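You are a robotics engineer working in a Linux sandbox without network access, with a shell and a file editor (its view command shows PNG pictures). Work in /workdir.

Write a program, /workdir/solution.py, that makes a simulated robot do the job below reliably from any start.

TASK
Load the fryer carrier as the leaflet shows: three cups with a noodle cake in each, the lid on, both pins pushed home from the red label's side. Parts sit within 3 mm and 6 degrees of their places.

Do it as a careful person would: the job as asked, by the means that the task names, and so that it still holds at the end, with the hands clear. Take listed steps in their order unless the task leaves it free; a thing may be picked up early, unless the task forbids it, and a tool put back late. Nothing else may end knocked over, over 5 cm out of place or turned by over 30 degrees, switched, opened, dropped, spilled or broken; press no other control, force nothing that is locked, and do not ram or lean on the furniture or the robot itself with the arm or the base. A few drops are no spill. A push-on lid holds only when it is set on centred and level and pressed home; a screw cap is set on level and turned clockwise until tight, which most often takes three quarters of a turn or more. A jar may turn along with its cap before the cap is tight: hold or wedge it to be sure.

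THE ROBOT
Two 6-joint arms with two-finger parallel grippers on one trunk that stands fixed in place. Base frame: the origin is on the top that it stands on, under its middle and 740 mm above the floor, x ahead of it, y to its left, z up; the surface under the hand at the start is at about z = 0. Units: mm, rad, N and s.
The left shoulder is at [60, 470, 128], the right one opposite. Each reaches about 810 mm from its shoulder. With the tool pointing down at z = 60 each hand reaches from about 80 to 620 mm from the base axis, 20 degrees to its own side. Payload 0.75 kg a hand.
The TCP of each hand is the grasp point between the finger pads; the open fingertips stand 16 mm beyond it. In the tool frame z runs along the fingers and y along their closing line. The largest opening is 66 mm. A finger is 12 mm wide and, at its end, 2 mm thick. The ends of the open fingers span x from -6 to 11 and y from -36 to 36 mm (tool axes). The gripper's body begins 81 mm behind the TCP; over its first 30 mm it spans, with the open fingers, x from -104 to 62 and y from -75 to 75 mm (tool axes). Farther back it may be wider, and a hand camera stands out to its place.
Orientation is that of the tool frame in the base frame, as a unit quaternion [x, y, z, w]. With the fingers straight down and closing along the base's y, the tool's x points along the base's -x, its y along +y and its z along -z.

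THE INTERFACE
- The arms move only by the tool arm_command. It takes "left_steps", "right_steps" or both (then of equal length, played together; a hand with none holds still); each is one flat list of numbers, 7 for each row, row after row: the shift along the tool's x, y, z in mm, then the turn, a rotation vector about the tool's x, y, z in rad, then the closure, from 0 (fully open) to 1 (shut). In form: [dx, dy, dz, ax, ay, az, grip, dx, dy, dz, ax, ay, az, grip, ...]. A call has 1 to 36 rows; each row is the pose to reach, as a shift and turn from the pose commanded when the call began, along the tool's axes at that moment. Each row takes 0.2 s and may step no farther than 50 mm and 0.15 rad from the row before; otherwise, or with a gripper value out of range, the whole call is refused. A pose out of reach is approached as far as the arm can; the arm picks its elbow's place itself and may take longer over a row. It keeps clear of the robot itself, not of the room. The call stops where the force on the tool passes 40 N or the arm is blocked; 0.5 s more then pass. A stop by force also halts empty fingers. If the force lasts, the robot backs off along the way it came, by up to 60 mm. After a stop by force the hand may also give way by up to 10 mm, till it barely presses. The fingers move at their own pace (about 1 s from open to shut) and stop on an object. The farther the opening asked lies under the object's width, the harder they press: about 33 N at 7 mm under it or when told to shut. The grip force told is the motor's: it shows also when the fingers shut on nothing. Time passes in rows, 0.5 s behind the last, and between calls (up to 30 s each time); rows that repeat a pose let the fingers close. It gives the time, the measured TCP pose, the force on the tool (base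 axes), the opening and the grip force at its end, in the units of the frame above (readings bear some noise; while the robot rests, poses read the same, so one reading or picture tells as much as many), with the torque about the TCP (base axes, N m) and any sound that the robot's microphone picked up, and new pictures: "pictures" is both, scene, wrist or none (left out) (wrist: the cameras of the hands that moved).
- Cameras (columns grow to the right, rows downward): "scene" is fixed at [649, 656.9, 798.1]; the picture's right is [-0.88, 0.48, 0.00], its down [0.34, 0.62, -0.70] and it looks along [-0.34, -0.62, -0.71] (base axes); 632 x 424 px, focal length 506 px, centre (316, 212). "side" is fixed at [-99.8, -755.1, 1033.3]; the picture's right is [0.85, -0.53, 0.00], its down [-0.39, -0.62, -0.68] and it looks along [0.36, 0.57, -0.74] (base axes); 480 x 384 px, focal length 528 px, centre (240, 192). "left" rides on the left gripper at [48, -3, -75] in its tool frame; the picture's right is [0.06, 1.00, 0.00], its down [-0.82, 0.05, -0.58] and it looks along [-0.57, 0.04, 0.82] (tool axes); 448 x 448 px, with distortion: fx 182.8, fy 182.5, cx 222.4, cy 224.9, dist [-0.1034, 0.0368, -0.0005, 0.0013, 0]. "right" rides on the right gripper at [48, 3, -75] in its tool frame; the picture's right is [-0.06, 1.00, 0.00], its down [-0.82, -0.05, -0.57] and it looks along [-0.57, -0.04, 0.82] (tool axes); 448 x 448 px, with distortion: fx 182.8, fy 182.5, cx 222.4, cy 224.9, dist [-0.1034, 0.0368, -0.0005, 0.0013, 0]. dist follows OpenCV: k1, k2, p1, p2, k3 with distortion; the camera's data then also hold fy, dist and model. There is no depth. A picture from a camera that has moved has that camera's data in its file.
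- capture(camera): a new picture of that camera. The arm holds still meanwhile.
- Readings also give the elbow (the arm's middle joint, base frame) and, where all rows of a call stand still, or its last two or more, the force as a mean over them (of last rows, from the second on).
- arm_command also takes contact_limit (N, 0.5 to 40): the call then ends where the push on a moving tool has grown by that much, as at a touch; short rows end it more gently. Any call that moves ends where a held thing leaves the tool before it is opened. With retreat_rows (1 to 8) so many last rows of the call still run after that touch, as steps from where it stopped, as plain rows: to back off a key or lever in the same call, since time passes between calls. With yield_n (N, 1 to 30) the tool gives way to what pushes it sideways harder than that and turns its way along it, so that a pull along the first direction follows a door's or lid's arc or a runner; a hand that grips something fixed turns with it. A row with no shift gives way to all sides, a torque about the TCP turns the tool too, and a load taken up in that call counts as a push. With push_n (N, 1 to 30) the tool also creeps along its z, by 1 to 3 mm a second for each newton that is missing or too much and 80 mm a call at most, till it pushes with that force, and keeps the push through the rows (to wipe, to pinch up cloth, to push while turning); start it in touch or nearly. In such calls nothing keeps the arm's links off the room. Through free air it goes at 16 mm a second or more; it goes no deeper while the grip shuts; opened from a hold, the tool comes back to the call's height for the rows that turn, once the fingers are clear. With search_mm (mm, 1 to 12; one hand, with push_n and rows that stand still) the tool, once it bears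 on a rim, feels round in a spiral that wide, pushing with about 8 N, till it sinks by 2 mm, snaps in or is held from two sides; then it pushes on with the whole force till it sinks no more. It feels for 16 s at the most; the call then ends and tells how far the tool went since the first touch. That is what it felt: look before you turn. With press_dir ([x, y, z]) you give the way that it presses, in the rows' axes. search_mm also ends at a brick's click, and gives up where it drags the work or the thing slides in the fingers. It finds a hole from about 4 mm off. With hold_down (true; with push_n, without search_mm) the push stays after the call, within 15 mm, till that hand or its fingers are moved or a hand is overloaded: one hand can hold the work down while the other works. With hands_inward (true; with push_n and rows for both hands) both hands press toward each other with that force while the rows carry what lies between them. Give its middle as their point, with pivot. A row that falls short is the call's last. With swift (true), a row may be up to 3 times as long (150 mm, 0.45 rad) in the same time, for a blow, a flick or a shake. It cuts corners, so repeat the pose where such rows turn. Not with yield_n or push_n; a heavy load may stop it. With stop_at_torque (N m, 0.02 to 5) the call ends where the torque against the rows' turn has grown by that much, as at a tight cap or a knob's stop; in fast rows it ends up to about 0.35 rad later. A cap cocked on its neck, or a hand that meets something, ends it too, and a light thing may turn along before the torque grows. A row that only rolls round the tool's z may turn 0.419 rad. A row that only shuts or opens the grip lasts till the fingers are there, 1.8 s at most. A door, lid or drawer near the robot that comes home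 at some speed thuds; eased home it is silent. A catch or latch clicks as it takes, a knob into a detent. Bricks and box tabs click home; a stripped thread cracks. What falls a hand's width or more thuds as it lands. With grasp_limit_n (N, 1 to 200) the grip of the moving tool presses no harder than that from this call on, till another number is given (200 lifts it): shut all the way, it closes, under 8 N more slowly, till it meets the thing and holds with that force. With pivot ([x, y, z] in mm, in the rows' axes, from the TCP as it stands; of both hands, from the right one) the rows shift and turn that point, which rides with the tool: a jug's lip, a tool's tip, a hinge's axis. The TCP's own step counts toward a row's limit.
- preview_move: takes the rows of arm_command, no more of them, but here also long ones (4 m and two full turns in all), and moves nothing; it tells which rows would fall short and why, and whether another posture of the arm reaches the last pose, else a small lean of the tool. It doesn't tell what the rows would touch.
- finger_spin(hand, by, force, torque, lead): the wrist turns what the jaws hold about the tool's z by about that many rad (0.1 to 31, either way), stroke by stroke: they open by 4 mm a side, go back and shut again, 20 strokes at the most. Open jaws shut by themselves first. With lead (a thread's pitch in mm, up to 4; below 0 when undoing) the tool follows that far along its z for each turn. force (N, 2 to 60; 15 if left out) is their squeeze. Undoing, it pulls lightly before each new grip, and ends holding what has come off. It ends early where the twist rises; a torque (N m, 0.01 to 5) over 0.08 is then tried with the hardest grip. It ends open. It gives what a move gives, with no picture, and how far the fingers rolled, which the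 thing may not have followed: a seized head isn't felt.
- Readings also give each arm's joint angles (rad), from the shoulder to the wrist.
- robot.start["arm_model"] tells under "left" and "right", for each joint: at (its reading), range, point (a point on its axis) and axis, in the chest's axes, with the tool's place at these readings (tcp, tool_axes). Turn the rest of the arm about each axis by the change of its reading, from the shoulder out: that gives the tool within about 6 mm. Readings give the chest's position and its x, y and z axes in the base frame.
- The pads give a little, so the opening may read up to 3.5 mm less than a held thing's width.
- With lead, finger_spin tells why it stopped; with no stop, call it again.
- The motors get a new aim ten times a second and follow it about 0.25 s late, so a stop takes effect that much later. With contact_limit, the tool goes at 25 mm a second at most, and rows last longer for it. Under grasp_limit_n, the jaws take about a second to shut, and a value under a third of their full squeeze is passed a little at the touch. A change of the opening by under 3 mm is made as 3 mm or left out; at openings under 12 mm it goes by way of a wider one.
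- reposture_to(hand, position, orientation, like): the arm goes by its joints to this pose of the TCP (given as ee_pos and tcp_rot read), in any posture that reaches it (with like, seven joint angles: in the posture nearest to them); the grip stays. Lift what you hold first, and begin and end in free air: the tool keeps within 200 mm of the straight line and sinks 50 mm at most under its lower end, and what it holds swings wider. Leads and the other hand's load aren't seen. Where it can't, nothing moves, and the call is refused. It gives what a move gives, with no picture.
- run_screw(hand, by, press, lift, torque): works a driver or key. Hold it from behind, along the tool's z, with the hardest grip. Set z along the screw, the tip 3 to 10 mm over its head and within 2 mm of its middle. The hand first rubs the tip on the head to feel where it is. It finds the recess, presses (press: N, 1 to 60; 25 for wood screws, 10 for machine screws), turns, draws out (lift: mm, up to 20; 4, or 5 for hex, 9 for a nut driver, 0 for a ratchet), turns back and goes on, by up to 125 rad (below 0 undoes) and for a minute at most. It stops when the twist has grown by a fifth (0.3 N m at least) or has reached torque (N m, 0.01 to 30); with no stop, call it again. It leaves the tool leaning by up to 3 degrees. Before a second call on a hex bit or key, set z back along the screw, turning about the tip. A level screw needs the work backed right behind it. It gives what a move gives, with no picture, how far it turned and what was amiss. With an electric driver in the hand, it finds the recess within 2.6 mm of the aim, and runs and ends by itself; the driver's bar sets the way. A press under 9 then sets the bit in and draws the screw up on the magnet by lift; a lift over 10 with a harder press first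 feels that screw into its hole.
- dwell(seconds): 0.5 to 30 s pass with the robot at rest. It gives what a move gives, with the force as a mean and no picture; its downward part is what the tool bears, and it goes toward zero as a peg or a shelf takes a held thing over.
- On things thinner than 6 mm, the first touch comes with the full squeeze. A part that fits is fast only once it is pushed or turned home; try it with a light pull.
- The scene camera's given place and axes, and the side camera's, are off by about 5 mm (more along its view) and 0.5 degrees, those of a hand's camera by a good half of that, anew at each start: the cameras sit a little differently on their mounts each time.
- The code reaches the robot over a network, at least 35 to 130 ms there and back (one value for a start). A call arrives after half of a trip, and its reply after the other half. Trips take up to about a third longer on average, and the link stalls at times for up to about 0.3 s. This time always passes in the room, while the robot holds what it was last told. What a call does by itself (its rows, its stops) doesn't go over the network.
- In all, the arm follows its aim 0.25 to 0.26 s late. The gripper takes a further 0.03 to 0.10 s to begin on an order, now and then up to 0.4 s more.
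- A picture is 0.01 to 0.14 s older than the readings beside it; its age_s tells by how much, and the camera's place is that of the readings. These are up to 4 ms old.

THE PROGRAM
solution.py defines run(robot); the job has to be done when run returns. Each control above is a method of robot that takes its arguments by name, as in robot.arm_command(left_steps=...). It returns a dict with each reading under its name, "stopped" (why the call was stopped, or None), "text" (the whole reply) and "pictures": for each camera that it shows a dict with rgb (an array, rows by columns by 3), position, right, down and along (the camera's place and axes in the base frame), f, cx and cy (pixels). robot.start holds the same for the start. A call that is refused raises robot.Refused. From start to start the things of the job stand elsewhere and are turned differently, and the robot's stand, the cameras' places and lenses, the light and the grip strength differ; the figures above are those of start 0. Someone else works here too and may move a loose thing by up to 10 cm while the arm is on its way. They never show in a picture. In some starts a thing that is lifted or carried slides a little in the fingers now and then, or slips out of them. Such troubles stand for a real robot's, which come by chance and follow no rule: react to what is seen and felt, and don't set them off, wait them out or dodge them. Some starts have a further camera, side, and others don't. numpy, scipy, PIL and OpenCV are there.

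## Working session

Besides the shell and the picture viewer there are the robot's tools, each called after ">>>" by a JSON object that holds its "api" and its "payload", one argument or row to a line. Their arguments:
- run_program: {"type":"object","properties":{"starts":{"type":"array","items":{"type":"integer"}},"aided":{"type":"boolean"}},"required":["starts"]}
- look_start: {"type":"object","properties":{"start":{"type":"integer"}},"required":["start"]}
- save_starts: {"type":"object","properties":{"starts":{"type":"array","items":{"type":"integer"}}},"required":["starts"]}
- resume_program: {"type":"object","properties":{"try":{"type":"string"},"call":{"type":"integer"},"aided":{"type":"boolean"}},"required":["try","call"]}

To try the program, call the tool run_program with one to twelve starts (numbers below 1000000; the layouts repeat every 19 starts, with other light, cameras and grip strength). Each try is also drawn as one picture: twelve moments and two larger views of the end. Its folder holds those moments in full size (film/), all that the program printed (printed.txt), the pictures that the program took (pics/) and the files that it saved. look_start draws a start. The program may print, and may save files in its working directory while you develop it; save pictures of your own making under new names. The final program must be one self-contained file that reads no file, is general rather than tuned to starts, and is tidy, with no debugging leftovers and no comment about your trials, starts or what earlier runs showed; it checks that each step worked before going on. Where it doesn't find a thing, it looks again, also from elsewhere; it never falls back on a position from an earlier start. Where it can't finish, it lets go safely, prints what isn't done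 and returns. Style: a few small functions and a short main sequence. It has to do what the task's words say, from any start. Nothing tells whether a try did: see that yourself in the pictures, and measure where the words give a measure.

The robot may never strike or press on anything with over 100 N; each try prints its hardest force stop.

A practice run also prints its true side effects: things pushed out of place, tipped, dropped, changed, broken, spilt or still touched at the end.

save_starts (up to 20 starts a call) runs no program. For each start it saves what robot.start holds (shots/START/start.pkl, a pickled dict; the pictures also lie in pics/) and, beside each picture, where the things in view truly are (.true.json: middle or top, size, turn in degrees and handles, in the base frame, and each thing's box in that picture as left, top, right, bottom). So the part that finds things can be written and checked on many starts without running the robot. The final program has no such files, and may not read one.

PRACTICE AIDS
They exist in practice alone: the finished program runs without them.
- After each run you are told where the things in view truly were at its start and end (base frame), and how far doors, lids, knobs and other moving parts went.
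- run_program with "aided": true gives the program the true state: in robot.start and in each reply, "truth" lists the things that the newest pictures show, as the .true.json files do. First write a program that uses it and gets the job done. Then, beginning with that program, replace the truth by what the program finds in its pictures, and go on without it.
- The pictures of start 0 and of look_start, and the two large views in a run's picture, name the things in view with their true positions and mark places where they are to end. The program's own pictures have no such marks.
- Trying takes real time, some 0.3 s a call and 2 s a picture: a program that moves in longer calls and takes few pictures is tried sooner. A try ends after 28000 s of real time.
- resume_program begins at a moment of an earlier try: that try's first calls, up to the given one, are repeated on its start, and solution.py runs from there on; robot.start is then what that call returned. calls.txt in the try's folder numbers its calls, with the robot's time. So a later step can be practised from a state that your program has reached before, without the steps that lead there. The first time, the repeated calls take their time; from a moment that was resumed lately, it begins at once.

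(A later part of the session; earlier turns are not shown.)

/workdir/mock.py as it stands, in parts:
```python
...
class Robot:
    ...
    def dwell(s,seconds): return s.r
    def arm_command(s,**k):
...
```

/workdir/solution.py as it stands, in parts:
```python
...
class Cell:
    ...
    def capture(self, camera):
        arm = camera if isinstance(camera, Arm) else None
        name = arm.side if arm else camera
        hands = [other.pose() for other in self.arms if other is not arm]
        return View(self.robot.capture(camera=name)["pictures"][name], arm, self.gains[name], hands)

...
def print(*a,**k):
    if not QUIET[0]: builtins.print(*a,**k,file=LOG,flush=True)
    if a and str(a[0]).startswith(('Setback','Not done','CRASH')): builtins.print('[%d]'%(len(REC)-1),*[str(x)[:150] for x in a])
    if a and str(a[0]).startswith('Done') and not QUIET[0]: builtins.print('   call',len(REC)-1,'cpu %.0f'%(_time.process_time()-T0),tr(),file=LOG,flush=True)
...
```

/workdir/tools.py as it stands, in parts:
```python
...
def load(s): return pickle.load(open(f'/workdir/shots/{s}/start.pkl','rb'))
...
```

```bash
cd /workdir && python3 - <<'E'
import pickle,numpy as np
R=pickle.load(open('runs/038_start118/rec.pkl','rb'))
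print(R[176][2]['text'][:300], R[176][2]['taken'])
for k in (152,171,176,178,217,302):
    p=R[k][2]['pictures']['right']['rgb'].mean(2)
    for row in (262,):
        v=p[row-1:row+2].mean(0); th=(v[224]+v[120])/2
        print(k,row,np.round(v[140:310:4]).astype(int))
E
cat > gz.py <<'E'
import numpy as np
def gapof(r):
    v=r['pictures']['right']['rgb'][205:212].mean((0,2)); return v
def timeline(robot,ask,limit,n,first=66):
    import pickle
    def g(o,rows,**k):
        r=robot.arm_command(right_steps=[float(x) for z in rows for x in (0,0,z,0,0,0,1-o/66)],**k)
        print('%.1f:%.1f/%.1f%s'%(r['time_s'],r['right_finger_gap'],r['right_finger_force'],'!'*bool(r['stopped'])),end=' '); return r
    for i in range(n):
        g(first,[0,0],grasp_limit_n=200); g(ask,[1.1*(-1)**i],grasp_limit_n=limit)
        for _ in range(9):
            r=robot.dwell(seconds=.5); print('%.1f/%.1f%s'%(r['right_finger_gap'],r['right_finger_force'],'!'*bool(r['stopped'])),end=' ')
        print(r['time_s'])
E
cat gz.py > solution.py; echo 'def run(robot): timeline(robot,41,4,6); timeline(robot,41,200,4); timeline(robot,41,2,4)' >> solution.py
```

```text
taken 
152 262 [ 38  36  34  32  34  33  32  50  51 249 249 250 249 248 248 244 244 242
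 234 229 214 195 187 189 188 206 211 149 145 156 171 179 179  59  54  32
  34  31  32  35  51  50  49]
171 262 [ 33  39  39 161 133 142 121 147 126 131 168 170 171 169 168 168 168 168
 167 168 166 163 143 136 150 162 166 169 169 171 171 172 172 173 174 175
 172 171 172  81  45  41  29]
176 262 [ 40  39  37  27  27  29  30  31  45  46 170 172 172 172 174 171 172 171
 172 172 169 171 170 168 168 169 169 170 170 170 169 174  51  49  27  25
  23  24  42  42  42  40  40]
178 262 [ 36  37  24  25  26  27  26  41  40 152 144 141 144 152 146 125  98  92
 108 139 147 154 157 160 161 161 163 163 164 166 164 163 160  46  37  23
  23  22  23  33  40  39  38]
217 262 [ 48  46  43  43  42  43  44  53  54 135 150 157 159 171 177 179 183 191
 195 200 197 194 195 196 191 187 188 190 189 191 189 180 181  66  58  46
  42  38  40  40  51  50  50]
302 262 [ 43  36  22  23  26  28  28  46  46 209 207 199 193 186 178 170 164 157
 154 155 158 157 158 156 158 159 157 154 152 148 149 145 147  56  52  36
  35  32  30  33  46  44  43]
```

>>> {"api": "resume_program", "payload": {
  "try": "038_start118",
  "call": 174,
  "aided": true
}}

```text
start 118: the program ran to its end; ended at 510 s after 154 calls; force stops 0; side effects: carrier cake is still touched; picture: runs/039_start118/film.png
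truly, at the start (base frame, mm): fryer carrier middle [343.0, 47.0, 43.0], turned -90.0 degrees; perforated steel cup middle [158.0, 66.0, 23.0], turned 130.0 degrees; small noodle cake middle [226.0, -187.0, 22.0], turned -81.0 degrees; perforated steel cup middle [206.0, 366.0, 23.0], turned -19.0 degrees; small noodle cake middle [303.0, -251.0, 22.0], turned -41.0 degrees; perforated steel cup middle [88.0, 217.0, 23.0], turned -179.0 degrees; small noodle cake middle [355.0, -167.0, 22.0], turned -1.0 degrees; carrier lid middle [469.0, 435.0, 16.0], turned -35.0 degrees; brass locking pin middle [386.0, 241.0, 9.0], turned -89.0 degrees; brass locking pin middle [171.0, 254.0, 9.0], turned -170.0 degrees; white cake dish middle [297.0, -214.0, 8.0], turned -81.0 degrees; leaflet middle [597.0, -241.0, 133.0], turned -83.0 degrees
truly, at the end (base frame, mm): fryer carrier middle [343.0, 46.0, 43.0], turned -90.0 degrees; perforated steel cup middle [269.0, 47.0, 31.0], turned 100.0 degrees; small noodle cake middle [268.0, -20.0, 30.0], turned -98.0 degrees; perforated steel cup middle [269.0, 114.0, 31.0], turned -77.0 degrees; small noodle cake middle [302.0, -251.0, 22.0], turned -41.0 degrees; perforated steel cup middle [267.0, -21.0, 31.0], turned -162.0 degrees; small noodle cake middle [355.0, -168.0, 22.0], turned -1.0 degrees; carrier lid middle [469.0, 435.0, 16.0], turned -35.0 degrees; brass locking pin middle [386.0, 241.0, 9.0], turned -89.0 degrees; brass locking pin middle [171.0, 254.0, 9.0], turned -170.0 degrees; white cake dish middle [296.0, -214.0, 8.0], turned -81.0 degrees; leaflet middle [597.0, -241.0, 133.0], turned -83.0 degrees
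329.3:65.9/0.0 330.7:48.4/0.1 41.7/0.8 41.3/1.6 41.3/1.8 41.3/1.6 41.3/1.6 41.3/2.0 41.3/1.7 41.3/1.7 41.3/1.2 340.9
342.6:65.5/0.0 343.9:49.1/0.0 41.0/7.1 35.5/12.1 39.8/21.4 41.3/1.2 41.3/1.3 41.3/1.0 41.3/1.0 41.3/1.2 41.3/1.4 353.9
355.4:65.9/0.0 356.2:56.9/0.0 42.9/2.2 41.3/1.2 41.3/1.2 41.3/1.3 41.3/0.9 41.3/0.8 41.3/1.0 41.3/0.9 41.3/1.1 366.2
367.8:65.9/0.1 369.1:51.1/0.0 41.0/0.1 41.3/1.5 41.3/1.5 41.3/0.8 41.3/1.0 41.3/1.5 41.3/1.4 41.3/1.1 41.3/1.1 379.1
380.5:65.9/0.1 381.9:48.4/0.2 41.0/0.7 41.3/1.1 41.3/1.0 41.3/1.4 41.3/1.1 41.3/0.6 41.3/1.1 41.3/1.5 41.3/1.1 391.9
393.1:65.9/0.1 394.4:49.1/0.0 41.3/1.6 41.0/1.3 41.0/1.2 41.0/0.8 41.0/1.9 41.0/1.5 41.0/1.8 41.0/1.5 41.0/0.8 404.4
406.3:65.9/0.1 408.1:41.0/1.2! 41.0/1.3 41.0/1.6 41.0/1.2 41.0/1.4 41.0/1.4 41.0/1.2 41.0/0.8 41.0/1.6 41.0/1.6 418.1
420.0:65.9/0.1 421.9:39.8/2.3! 39.8/1.9 39.8/1.9 39.8/1.9 39.8/1.5 39.8/1.9 39.8/1.5 39.8/1.9 39.8/2.1 39.8/1.8 432.0
433.4:65.9/0.1 435.3:41.0/1.2! 41.0/1.0 41.0/1.1 41.0/1.0 41.0/1.3 41.0/1.1 41.0/1.0 41.0/1.5 41.0/1.0 41.0/0.9 445.4
446.8:65.9/0.0 448.7:39.8/1.6! 39.8/1.7 39.8/2.0 39.8/2.0 39.8/2.2 39.8/1.2 39.8/2.0 39.8/1.8 39.8/1.5 39.8/1.2 458.8
460.2:65.9/0.1 461.0:57.3/0.0 42.9/1.2 41.3/1.5 41.3/1.6 41.3/1.0 41.3/1.3 41.3/0.8 41.3/0.7 41.3/1.0 41.3/0.9 471.1
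472.5:65.9/0.1 473.3:56.9/0.1 42.9/2.9 41.3/1.1 41.3/0.7 41.3/0.9 41.3/0.8 41.3/1.2 41.3/1.1 41.3/0.9 41.3/0.8 483.4
484.8:65.9/0.1 486.6:43.3/2.9 37.4/16.2 41.0/0.9 41.0/1.3 41.0/1.2 41.0/1.3 41.0/1.4 41.0/0.8 41.0/1.3 41.0/0.9 496.7
498.5:65.9/0.0 499.9:48.4/0.0 41.7/7.9 41.3/1.2 41.3/1.0 41.3/0.9 41.3/1.4 41.3/0.7 41.3/0.7 41.3/0.7 41.3/0.8 509.9
```

```bash
cd /workdir && cat > gz.py <<'E'
import numpy as np
def timeline(robot,ask,limit,n,first=66):
    def g(o,rows,**k):
        return robot.arm_command(right_steps=[float(x) for z in rows for x in (0,0,z,0,0,0,1-o/66)],**k)
    ends=[]
    for i in range(n):
        g(first,[0,0],grasp_limit_n=200); R=[g(ask,[1.1*(-1)**i],grasp_limit_n=limit)]+[robot.dwell(seconds=.5) for _ in range(4)]
        ends.append((R[-1]['right_finger_gap'],R[-1]['right_finger_force']))
        if any(r['right_finger_gap']<39.5 or r['right_finger_force']>4 for r in R):
            print('  ',i,*['%.1f/%.1f%s'%(r['right_finger_gap'],r['right_finger_force'],'!'*bool(r['stopped'])) for r in R])
    e=np.array(ends); print(first,ask,limit,'gap',e[:,0].min(),e[:,0].max(),'force',e[:10,1].mean().round(1),e[-10:,1].mean().round(1),R[-1]['right_ee_pos'])
E
cat gz.py > solution.py; echo 'def run(robot): timeline(robot,41,1,40); timeline(robot,41,200,40); timeline(robot,41,2,30); timeline(robot,41,7.5,30)' >> solution.py
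```

```text
(no output)
```

>>> {"api": "resume_program", "payload": {
  "try": "038_start118",
  "call": 174,
  "aided": true
}}

```text
start 118: the program ran to its end; ended at 1333 s after 840 calls; force stops 0; side effects: carrier cake is still touched; picture: runs/040_start118/film.png
truly, at the start (base frame, mm): fryer carrier middle [343.0, 47.0, 43.0], turned -90.0 degrees; perforated steel cup middle [158.0, 66.0, 23.0], turned 130.0 degrees; small noodle cake middle [226.0, -187.0, 22.0], turned -81.0 degrees; perforated steel cup middle [206.0, 366.0, 23.0], turned -19.0 degrees; small noodle cake middle [303.0, -251.0, 22.0], turned -41.0 degrees; perforated steel cup middle [88.0, 217.0, 23.0], turned -179.0 degrees; small noodle cake middle [355.0, -167.0, 22.0], turned -1.0 degrees; carrier lid middle [469.0, 435.0, 16.0], turned -35.0 degrees; brass locking pin middle [386.0, 241.0, 9.0], turned -89.0 degrees; brass locking pin middle [171.0, 254.0, 9.0], turned -170.0 degrees; white cake dish middle [297.0, -214.0, 8.0], turned -81.0 degrees; leaflet middle [597.0, -241.0, 133.0], turned -83.0 degrees
truly, at the end (base frame, mm): fryer carrier middle [343.0, 46.0, 43.0], turned -90.0 degrees; perforated steel cup middle [269.0, 47.0, 31.0], turned 100.0 degrees; small noodle cake middle [268.0, -20.0, 30.0], turned -98.0 degrees; perforated steel cup middle [269.0, 114.0, 31.0], turned -77.0 degrees; small noodle cake middle [302.0, -251.0, 22.0], turned -41.0 degrees; perforated steel cup middle [267.0, -21.0, 31.0], turned -162.0 degrees; small noodle cake middle [358.0, -166.0, 22.0], turned 12.0 degrees; carrier lid middle [469.0, 435.0, 16.0], turned -35.0 degrees; brass locking pin middle [386.0, 241.0, 9.0], turned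 -89.0 degrees; brass locking pin middle [171.0, 254.0, 9.0], turned -170.0 degrees; white cake dish middle [296.0, -214.0, 8.0], turned -81.0 degrees; leaflet middle [597.0, -241.0, 133.0], turned -83.0 degrees
   0 48.4/0.1 43.7/7.7 41.7/1.5 41.7/1.7 41.7/1.5
   1 50.7/0.0 44.5/9.3 37.8/17.3 41.3/1.5 41.3/1.1
66 41 1 gap 41.3 42.5 force 0.9 0.8 [354.4, -170.2, 37.0]
   0 41.3/5.2 40.6/2.2 40.2/1.7 40.2/1.5 40.2/1.6
   5 41.0/5.9 39.4/2.2 39.4/2.3 39.4/2.1 39.4/2.2
   11 41.7/4.6 40.6/1.6 40.6/1.6 40.6/0.9 40.6/0.7
   12 41.7/5.4 40.2/1.5 40.2/1.1 40.2/0.9 40.2/1.1
   13 41.7/5.4 40.6/1.6 40.6/0.9 40.6/1.6 40.6/0.9
   14 41.7/4.6 40.2/0.8 40.2/1.5 40.2/1.7 40.2/1.1
   22 41.0/3.6 42.5/1.2 42.1/0.4 42.1/0.4 39.0/3.7
   25 41.7/4.5 40.2/1.3 40.2/1.0 40.2/1.3 40.2/1.2
   27 41.7/5.4 40.2/1.4 40.2/1.0 40.2/1.5 40.2/2.0
   33 41.0/4.8 39.8/1.7 39.8/2.1 39.8/2.0 39.8/1.6
   37 41.3/4.6 41.3/1.3 41.3/0.7 41.3/0.8 41.3/0.6
66 41 200 gap 39.0 41.3 force 1.4 1.4 [355.3, -170.3, 37.7]
   1 54.2/0.1 41.7/6.2 41.0/1.3 41.0/1.2 41.0/0.9
   2 49.9/0.0 40.6/5.9 41.0/1.4 41.0/0.9 41.0/0.9
   4 51.1/0.0 41.0/6.1 41.0/1.1 41.0/1.4 41.0/0.9
   6 51.1/0.0 41.0/7.0 41.0/0.9 41.0/1.2 41.0/0.9
   8 51.1/0.1 41.0/6.7 41.0/1.6 41.0/1.2 41.0/0.9
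   9 48.0/0.0 40.2/5.2 41.0/1.0 41.0/1.3 41.0/0.7
   10 51.1/0.1 41.0/6.7 41.0/1.4 41.0/1.0 41.0/1.0
   11 53.8/0.0 42.5/4.1 41.0/1.0 41.0/0.3 41.0/1.1
   12 51.1/0.1 42.1/0.5 37.1/15.7 41.0/1.0 41.0/2.0
   17 51.1/0.1 40.6/6.4 41.0/1.0 41.0/0.8 41.0/1.1
   18 51.1/0.0 42.1/6.2 36.7/14.8 41.3/1.6 41.0/0.8
   19 50.7/0.1 40.6/6.1 41.0/0.7 41.0/1.1 41.0/1.3
   21 51.1/0.1 40.6/6.2 41.0/1.3 41.0/1.1 41.0/0.8
66 41 2 gap 41.0 41.3 force 1.0 0.9 [355.7, -169.2, 38.1]
   12 56.6/0.1 41.7/4.7 40.2/1.0 40.2/1.2 40.2/1.1
   16 57.3/0.0 41.7/5.9 40.2/1.3 40.2/1.5 40.2/1.0
   17 57.3/0.2 42.1/4.8 40.6/1.1 40.6/1.1 40.6/0.9
   18 57.3/0.0 42.1/5.6 40.6/0.9 40.6/1.0 40.6/1.2
   23 56.9/0.1 42.1/6.0 40.2/1.1 40.2/1.4 40.2/1.7
   25 57.3/0.0 42.1/6.2 40.2/1.5 40.2/0.8 40.2/0.9
66 41 7.5 gap 40.2 40.6 force 1.1 1.2 [356.2, -169.6, 38.1]
```

```bash
cd /workdir && cat > gz.py <<'E'
import numpy as np
def timeline(robot,ask,limit,n,still=0):
    def g(o,rows,**k):
        return robot.arm_command(right_steps=[float(x) for z in rows for x in (0,0,z,0,0,0,1-o/66)],**k)
    ends=[]
    for i in range(n):
        g(66,[0,0],grasp_limit_n=200)
        if still: R=[g(ask,[0]*still,grasp_limit_n=limit)]+[g(ask,[0]) for _ in range(3)]
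        else: R=[g(ask,[1.1*(-1)**i],grasp_limit_n=limit)]+[robot.dwell(seconds=.5) for _ in range(3)]
        ends.append((R[-1]['right_finger_gap'],R[-1]['right_finger_force'],*[bool(r['stopped']) for r in R]))
        if any(r['right_finger_gap']<39.3 or r['right_finger_force']>8 for r in R) or ends[-1][0]>41.9:
            print('  ',i,*['%.1f/%.1f%s'%(r['right_finger_gap'],r['right_finger_force'],'!'*bool(r['stopped'])) for r in R])
    e=np.array(ends); print(ask,limit,still,'gap',e[:,0].min(),e[:,0].max(),'force',e[:10,1].mean().round(1),e[-10:,1].mean().round(1),e[:,2:].sum(0))
E
cat gz.py > solution.py; echo 'def run(robot): timeline(robot,41,7.9,50); timeline(robot,41,7.9,50,4); timeline(robot,41,14,40); timeline(robot,41,14,40,4)' >> solution.py
```

```text
(no output)
```

>>> {"api": "resume_program", "payload": {
  "try": "038_start118",
  "call": 174,
  "aided": true
}}

```text
start 118: the program ran to its end; ended at 1479 s after 900 calls; force stops 0; side effects: none; picture: runs/041_start118/film.png
truly, at the start (base frame, mm): fryer carrier middle [343.0, 47.0, 43.0], turned -90.0 degrees; perforated steel cup middle [158.0, 66.0, 23.0], turned 130.0 degrees; small noodle cake middle [226.0, -187.0, 22.0], turned -81.0 degrees; perforated steel cup middle [206.0, 366.0, 23.0], turned -19.0 degrees; small noodle cake middle [303.0, -251.0, 22.0], turned -41.0 degrees; perforated steel cup middle [88.0, 217.0, 23.0], turned -179.0 degrees; small noodle cake middle [355.0, -167.0, 22.0], turned -1.0 degrees; carrier lid middle [469.0, 435.0, 16.0], turned -35.0 degrees; brass locking pin middle [386.0, 241.0, 9.0], turned -89.0 degrees; brass locking pin middle [171.0, 254.0, 9.0], turned -170.0 degrees; white cake dish middle [297.0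, -214.0, 8.0], turned -81.0 degrees; leaflet middle [597.0, -241.0, 133.0], turned -83.0 degrees
truly, at the end (base frame, mm): fryer carrier middle [343.0, 46.0, 43.0], turned -90.0 degrees; perforated steel cup middle [269.0, 47.0, 31.0], turned 100.0 degrees; small noodle cake middle [268.0, -20.0, 30.0], turned -98.0 degrees; perforated steel cup middle [269.0, 114.0, 31.0], turned -77.0 degrees; small noodle cake middle [302.0, -251.0, 22.0], turned -41.0 degrees; perforated steel cup middle [267.0, -21.0, 31.0], turned -162.0 degrees; small noodle cake middle [360.0, -158.0, 22.0], turned -18.0 degrees; carrier lid middle [469.0, 435.0, 16.0], turned -35.0 degrees; brass locking pin middle [386.0, 241.0, 9.0], turned -89.0 degrees; brass locking pin middle [171.0, 254.0, 9.0], turned -170.0 degrees; white cake dish middle [296.0, -214.0, 8.0], turned -81.0 degrees; leaflet middle [597.0, -241.0, 133.0], turned -83.0 degrees
41 7.9 0 gap 41.0 41.3 force 1.3 1.4 [0. 0. 0. 0.]
   35 42.5/0.0 42.5/0.1 42.5/0.0 42.5/0.1
   37 42.1/0.0 42.1/0.1 42.1/0.2 42.1/0.0
   38 42.1/0.1 42.1/0.0 42.1/0.0 42.1/0.1
   39 42.1/0.0 42.1/0.1 42.1/0.1 42.1/0.1
   40 42.1/0.1 42.1/0.1 42.1/0.0 42.1/0.1
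   41 42.1/0.2 42.1/0.0 42.1/0.0 42.1/0.1
   42 42.5/0.0 42.5/0.1 42.5/0.0 42.5/0.1
   45 42.1/0.0 42.1/0.1 42.1/0.0 42.1/0.0
   46 42.1/0.1 42.1/0.1 42.1/0.0 42.1/0.0
   47 42.5/0.0 42.5/0.1 42.5/0.1 42.5/0.1
41 7.9 4 gap 39.8 42.5 force 1.2 0.0 [33.  0.  0.  0.]
   4 42.5/9.4 41.3/1.0 41.3/0.9 41.3/1.1
   6 42.1/8.1 39.8/2.2 39.8/1.7 39.8/2.3
   8 42.1/8.1 39.8/1.7 39.8/1.8 39.8/1.7
   10 50.7/0.0 38.2/1.8 40.6/1.9 40.2/1.2
   20 42.5/9.0 41.0/0.6 41.0/0.7 41.0/0.9
   21 42.5/9.1 41.3/1.4 41.3/1.2 41.3/0.9
   24 42.1/8.7 39.8/1.4 39.8/1.5 39.8/1.6
   26 42.5/9.5 41.0/0.9 41.0/0.5 41.0/0.8
   27 52.6/0.0 34.7/9.7 41.0/0.5 41.0/1.0
   30 42.1/8.4 41.7/1.0 41.3/0.1 41.3/0.4
   36 42.1/8.7 39.8/1.5 39.8/1.8 39.8/1.8
   38 42.5/9.6 41.3/0.0 41.3/0.1 41.0/0.1
41 14 0 gap 39.8 41.3 force 1.5 0.9 [0. 0. 0. 0.]
   9 42.5/0.1 42.5/0.0 42.5/0.1 42.5/0.1
   10 42.5/0.0 42.5/0.2 42.5/0.1 42.5/0.0
   11 42.1/0.1 42.1/0.2 42.1/0.0 42.1/0.0
   12 42.5/0.0 42.5/0.1 42.5/0.0 42.5/0.0
   14 42.1/0.1 42.1/0.0 42.1/0.0 42.1/0.2
   25 42.5/0.1 42.5/0.1 42.5/0.0 42.5/0.1
   36 42.5/0.0 42.5/0.3 42.5/0.1 42.5/0.1
41 14 4 gap 40.2 42.5 force 0.7 0.1 [8. 0. 0. 0.]
```

>>> {"api": "resume_program", "payload": {
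  "try": "017_start86",
  "call": 151,
  "aided": true
}}

```text
start 86: the program ran to its end; ended at 1399 s after 900 calls; force stops 0; side effects: none; picture: runs/042_start86/film.png
truly, at the start (base frame, mm): fryer carrier middle [350.0, 48.0, 43.0], turned -88.0 degrees; perforated steel cup middle [425.0, 314.0, 23.0], turned -74.0 degrees; small noodle cake middle [246.0, -173.0, 22.0], turned -97.0 degrees; perforated steel cup middle [539.0, 281.0, 23.0], turned 0.0 degrees; small noodle cake middle [302.0, -255.0, 22.0], turned -57.0 degrees; perforated steel cup middle [331.0, 247.0, 23.0], turned -12.0 degrees; small noodle cake middle [375.0, -189.0, 22.0], turned -17.0 degrees; carrier lid middle [242.0, 452.0, 16.0], turned 47.0 degrees; brass locking pin middle [195.0, 228.0, 9.0], turned 100.0 degrees; brass locking pin middle [171.0, 84.0, 9.0], turned 137.0 degrees; white cake dish middle [306.0, -218.0, 8.0], turned -97.0 degrees; leaflet middle [598.0, -235.0, 133.0], turned -87.0 degrees
truly, at the end (base frame, mm): fryer carrier middle [350.0, 48.0, 43.0], turned -88.0 degrees; perforated steel cup middle [275.0, 45.0, 31.0], turned -118.0 degrees; small noodle cake middle [246.0, -142.0, 22.0], turned -119.0 degrees; perforated steel cup middle [277.0, -23.0, 31.0], turned -44.0 degrees; small noodle cake middle [302.0, -256.0, 22.0], turned -57.0 degrees; perforated steel cup middle [273.0, 113.0, 31.0], turned 19.0 degrees; small noodle cake middle [375.0, -189.0, 22.0], turned -17.0 degrees; carrier lid middle [242.0, 452.0, 16.0], turned 47.0 degrees; brass locking pin middle [195.0, 228.0, 9.0], turned 100.0 degrees; brass locking pin middle [171.0, 84.0, 9.0], turned 137.0 degrees; white cake dish middle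 [306.0, -218.0, 8.0], turned -97.0 degrees; leaflet middle [598.0, -235.0, 133.0], turned -87.0 degrees
   6 47.8/0.0 39.0/4.8 41.1/1.7 41.3/0.7
41 7.9 0 gap 40.2 41.3 force 1.1 0.9 [0. 0. 0. 0.]
41 7.9 4 gap 40.2 40.5 force 0.8 0.9 [50.  0.  0.  0.]
   6 42.9/9.8 40.2/1.4 40.2/1.6 40.2/0.6
   31 54.2/0.0 36.5/16.9 41.3/0.7 41.3/0.5
41 14 0 gap 39.8 41.3 force 1.1 1.1 [0. 0. 0. 0.]
   26 42.2/0.0 42.2/0.1 42.2/0.0 42.2/0.1
   29 42.7/0.1 42.7/0.0 42.7/0.0 42.7/0.1
   30 42.2/0.0 42.2/0.0 42.2/0.0 42.2/0.2
   33 42.7/0.0 42.7/0.1 42.7/0.0 42.7/0.1
41 14 4 gap 39.8 42.7 force 1.0 0.1 [21.  0.  0.  0.]
```

```bash
cd /workdir && cat > gz.py <<'E'
import numpy as np,time,pickle
def width(robot):
    v=robot.capture(camera='right')['pictures']['right']['rgb'][260:265].mean((0,2))
    a=224
    while v[a]>100: a-=1
    b=224
    while v[b]>100: b+=1
    return (b-(100-v[b])/(v[b-1]-v[b]))-(a+(100-v[a])/(v[a+1]-v[a]))
OUT=[]
def timeline(robot,asks,limit,n,shots=10):
    def g(os,z,**k):
        return robot.arm_command(right_steps=[float(x) for o in os for x in (0,0,z,0,0,0,1-o/66)],**k)
    for i in range(n):
        r0=g([66]*2,0,grasp_limit_n=200); a=g(asks,1.1*(-1)**i,grasp_limit_n=limit); W=[]
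        for _ in range(shots): W.append(width(robot)); time.sleep(.08)
        b=robot.dwell(seconds=.5)
        OUT.append((asks,limit,a['time_s']-r0['time_s'],a['right_finger_gap'],bool(a['stopped']),W,b['time_s']-a['time_s'],b['right_finger_gap'],b['right_finger_force'])); pickle.dump(OUT,open('out.pkl','wb'))
E
cat gz.py > solution.py; cat >> solution.py <<'E'
def run(robot):
    for _ in range(14): timeline(robot,[41],4,2); timeline(robot,[41],7.9,2); timeline(robot,[41],200,2,5)
E
```

```text
(no output)
```

>>> {"api": "resume_program", "payload": {
  "try": "038_start118",
  "call": 174,
  "aided": true
}}

```text
start 118: the program ran to its end; ended at 799 s after 952 calls; force stops 0; side effects: carrier cake is still touched; picture: runs/043_start118/film.png
truly, at the start (base frame, mm): fryer carrier middle [343.0, 47.0, 43.0], turned -90.0 degrees; perforated steel cup middle [158.0, 66.0, 23.0], turned 130.0 degrees; small noodle cake middle [226.0, -187.0, 22.0], turned -81.0 degrees; perforated steel cup middle [206.0, 366.0, 23.0], turned -19.0 degrees; small noodle cake middle [303.0, -251.0, 22.0], turned -41.0 degrees; perforated steel cup middle [88.0, 217.0, 23.0], turned -179.0 degrees; small noodle cake middle [355.0, -167.0, 22.0], turned -1.0 degrees; carrier lid middle [469.0, 435.0, 16.0], turned -35.0 degrees; brass locking pin middle [386.0, 241.0, 9.0], turned -89.0 degrees; brass locking pin middle [171.0, 254.0, 9.0], turned -170.0 degrees; white cake dish middle [297.0, -214.0, 8.0], turned -81.0 degrees; leaflet middle [597.0, -241.0, 133.0], turned -83.0 degrees
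truly, at the end (base frame, mm): fryer carrier middle [343.0, 46.0, 43.0], turned -90.0 degrees; perforated steel cup middle [269.0, 47.0, 31.0], turned 100.0 degrees; small noodle cake middle [268.0, -20.0, 30.0], turned -98.0 degrees; perforated steel cup middle [269.0, 114.0, 31.0], turned -77.0 degrees; small noodle cake middle [302.0, -251.0, 22.0], turned -41.0 degrees; perforated steel cup middle [267.0, -21.0, 31.0], turned -162.0 degrees; small noodle cake middle [354.0, -170.0, 22.0], turned -2.0 degrees; carrier lid middle [469.0, 435.0, 16.0], turned -35.0 degrees; brass locking pin middle [386.0, 241.0, 9.0], turned -89.0 degrees; brass locking pin middle [171.0, 254.0, 9.0], turned -170.0 degrees; white cake dish middle [296.0, -214.0, 8.0], turned -81.0 degrees; leaflet middle [597.0, -241.0, 133.0], turned -83.0 degrees
```

```bash
cd /workdir && python3 - <<'E'
import pickle,numpy as np,glob
O=pickle.load(open(sorted(glob.glob('runs/*/out.pkl'))[-1],'rb'))
k=np.median([o[5][-1]-o[7]*1.87 for o in O])
for o in sorted(O,key=lambda o:o[1]): print(o[1],'%.1f'%o[2],o[3],'!'*o[4],' '.join('%.0f'%((w-k)/1.87) for w in o[5]),'|',o[7],o[8])
print(O[0][6])
E
```

```text
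4 1.4 48.4  48 46 45 44 43 42 42 41 42 42 | 41.3 1.9
4 1.4 50.3  48 46 45 44 43 43 42 42 41 39 | 41.0 4.1
4 1.3 51.1  50 47 44 43 42 41 41 42 41 41 | 41.3 0.8
4 0.8 57.7  56 53 49 46 44 43 42 41 41 41 | 41.0 1.1
4 0.8 57.3  55 52 49 46 44 43 42 41 41 41 | 41.3 0.7
4 0.8 56.9  55 52 48 43 43 42 41 41 41 41 | 41.3 1.5
4 1.4 49.9  48 45 44 43 42 41 38 40 41 41 | 40.6 0.0
4 1.6 48.0  45 43 43 42 41 41 42 41 41 41 | 41.3 0.9
4 0.8 56.9  55 52 48 45 44 43 42 41 41 41 | 41.3 0.9
4 0.8 57.3  55 52 48 46 44 43 42 41 41 42 | 41.3 1.2
4 1.2 51.5  52 49 45 43 43 41 41 41 41 41 | 40.6 1.9
4 1.3 48.0  48 45 43 42 42 41 41 41 41 41 | 41.3 1.2
4 1.3 48.8  49 46 43 43 42 41 41 41 41 41 | 40.6 1.6
4 1.4 48.0  48 45 44 42 41 41 41 41 41 41 | 41.0 1.1
4 1.0 54.2  52 49 45 43 43 42 41 41 41 41 | 41.3 1.4
4 1.4 48.4  48 46 43 42 41 41 41 41 41 41 | 40.6 1.6
4 1.3 48.8  49 46 44 42 41 41 41 41 41 41 | 41.0 1.1
4 0.8 56.6  55 52 49 45 43 43 42 41 41 41 | 41.3 1.4
4 1.6 46.8  44 43 42 42 40 39 39 42 42 42 | 41.7 1.0
4 1.5 48.4  49 46 43 43 42 41 41 41 41 41 | 41.3 1.3
4 1.4 48.4  48 46 43 43 41 41 42 41 42 41 | 41.3 1.1
4 1.5 48.8  46 44 43 42 41 41 41 41 41 41 | 41.0 1.6
4 1.5 53.0  51 48 45 43 42 42 41 39 39 42 | 36.3 13.2
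4 1.5 46.8  45 44 42 41 41 41 41 41 41 41 | 41.3 0.9
4 1.0 53.8  52 49 45 43 43 41 41 41 42 41 | 41.3 1.5
4 1.5 48.4  46 44 43 42 41 41 41 41 41 41 | 40.6 2.0
4 1.4 48.0  48 45 43 42 41 41 41 41 41 41 | 41.0 1.2
4 1.4 48.8  49 45 43 43 42 41 41 41 41 41 | 41.3 1.5
7.9 1.3 49.5  50 45 44 43 42 41 41 41 41 41 | 41.0 1.5
7.9 1.4 48.4  49 44 43 42 41 41 41 41 41 41 | 41.3 1.5
7.9 1.3 49.5  49 46 44 43 41 41 41 41 41 41 | 40.6 1.1
7.9 1.4 48.4  49 46 43 42 41 41 41 41 41 41 | 41.0 1.1
7.9 1.4 48.8  49 46 44 42 41 41 41 41 41 41 | 41.0 0.8
7.9 1.5 46.8  45 43 42 41 41 41 41 41 41 41 | 40.6 1.8
7.9 0.9 56.9  55 53 50 45 44 43 42 41 41 41 | 41.0 1.2
7.9 1.4 48.0  48 45 43 42 41 41 41 41 41 41 | 41.0 1.7
7.9 1.3 48.8  49 46 44 42 41 41 41 41 41 41 | 41.0 1.2
7.9 1.4 48.8  49 46 44 42 41 41 41 41 41 41 | 41.0 1.3
7.9 1.4 51.1  48 46 43 42 41 41 41 41 41 41 | 41.0 1.2
7.9 1.1 51.1  51 46 44 42 41 41 41 41 41 41 | 41.0 1.4
7.9 0.8 57.3  55 52 49 46 44 42 41 41 41 41 | 41.0 1.2
7.9 1.4 48.8  49 44 42 41 41 41 41 41 41 41 | 41.0 0.8
7.9 1.4 49.1  48 45 43 42 41 41 41 41 40 41 | 40.6 1.4
7.9 1.1 53.8  51 48 45 44 42 41 41 41 41 41 | 41.0 1.0
7.9 1.3 49.1  49 45 43 43 41 41 41 41 41 41 | 41.0 1.2
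7.9 1.5 49.5  49 46 43 42 41 41 41 41 41 41 | 41.0 1.1
7.9 2.1 42.1  42 41 41 41 41 41 41 41 41 41 | 41.0 1.7
7.9 1.3 50.7  51 48 44 43 41 41 41 41 41 41 | 41.0 1.6
7.9 1.1 54.2  53 50 45 44 42 41 41 41 41 41 | 41.0 1.4
7.9 1.6 48.0  45 44 43 42 41 41 41 41 41 41 | 41.0 1.5
7.9 1.3 48.4  46 43 43 42 41 41 41 41 41 41 | 41.0 1.3
7.9 1.5 45.2  45 43 42 41 41 41 41 41 41 41 | 41.0 1.2
7.9 1.4 48.0  48 45 43 42 41 41 41 41 41 41 | 40.6 1.4
7.9 1.3 50.7  48 45 44 42 41 41 41 41 41 41 | 41.0 0.9
7.9 1.3 48.4  49 46 43 42 41 41 41 41 41 41 | 41.0 1.4
7.9 0.8 56.6  56 53 50 47 44 43 41 41 41 41 | 40.6 1.2
200 0.9 42.1  41 39 38 41 41 | 41.0 0.7
200 2.0 41.0 ! 41 41 41 41 41 | 41.3 1.4
200 1.3 40.2 ! 40 40 40 40 40 | 40.2 2.2
200 1.5 40.6 ! 41 41 41 41 41 | 41.0 1.0
200 0.8 41.0  40 39 40 40 39 | 39.4 2.5
200 1.8 40.2 ! 40 40 40 40 40 | 40.2 2.0
200 1.4 39.8 ! 40 40 40 40 40 | 39.8 1.3
200 1.5 40.6 ! 41 41 41 41 41 | 41.0 1.4
200 1.4 40.2 ! 40 40 40 40 40 | 39.8 2.0
200 1.3 40.2 ! 40 40 40 40 40 | 39.8 2.5
200 1.0 41.3  41 41 40 40 40 | 40.6 1.6
200 1.4 40.2 ! 40 40 40 40 40 | 39.8 1.6
200 2.0 42.1 ! 42 42 41 36 41 | 41.3 1.5
200 1.4 39.4 ! 41 41 41 41 41 | 41.3 1.0
200 0.9 41.0  40 40 40 40 40 | 39.8 2.1
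200 1.3 39.4 ! 39 39 39 39 39 | 39.4 2.3
200 1.4 40.2 ! 40 40 40 40 40 | 39.8 1.7
200 0.8 41.7  41 40 40 40 40 | 39.8 1.6
200 0.8 41.3  41 36 40 41 41 | 41.3 1.6
200 1.4 40.2 ! 40 40 40 40 40 | 39.8 1.9
200 1.4 40.2 ! 40 40 40 40 40 | 39.8 1.2
200 1.0 41.3  41 41 41 41 41 | 40.6 1.3
200 0.8 41.7  41 41 41 40 41 | 40.6 1.5
200 0.8 41.7  41 41 41 41 40 | 40.6 1.6
200 0.8 41.3  41 41 40 40 40 | 40.6 1.9
200 1.3 40.2 ! 40 40 40 40 40 | 39.8 1.3
200 1.3 40.2 ! 40 40 40 40 40 | 39.8 2.2
200 1.4 40.2 ! 40 40 40 40 40 | 39.8 1.9
3.1000000000000227
```

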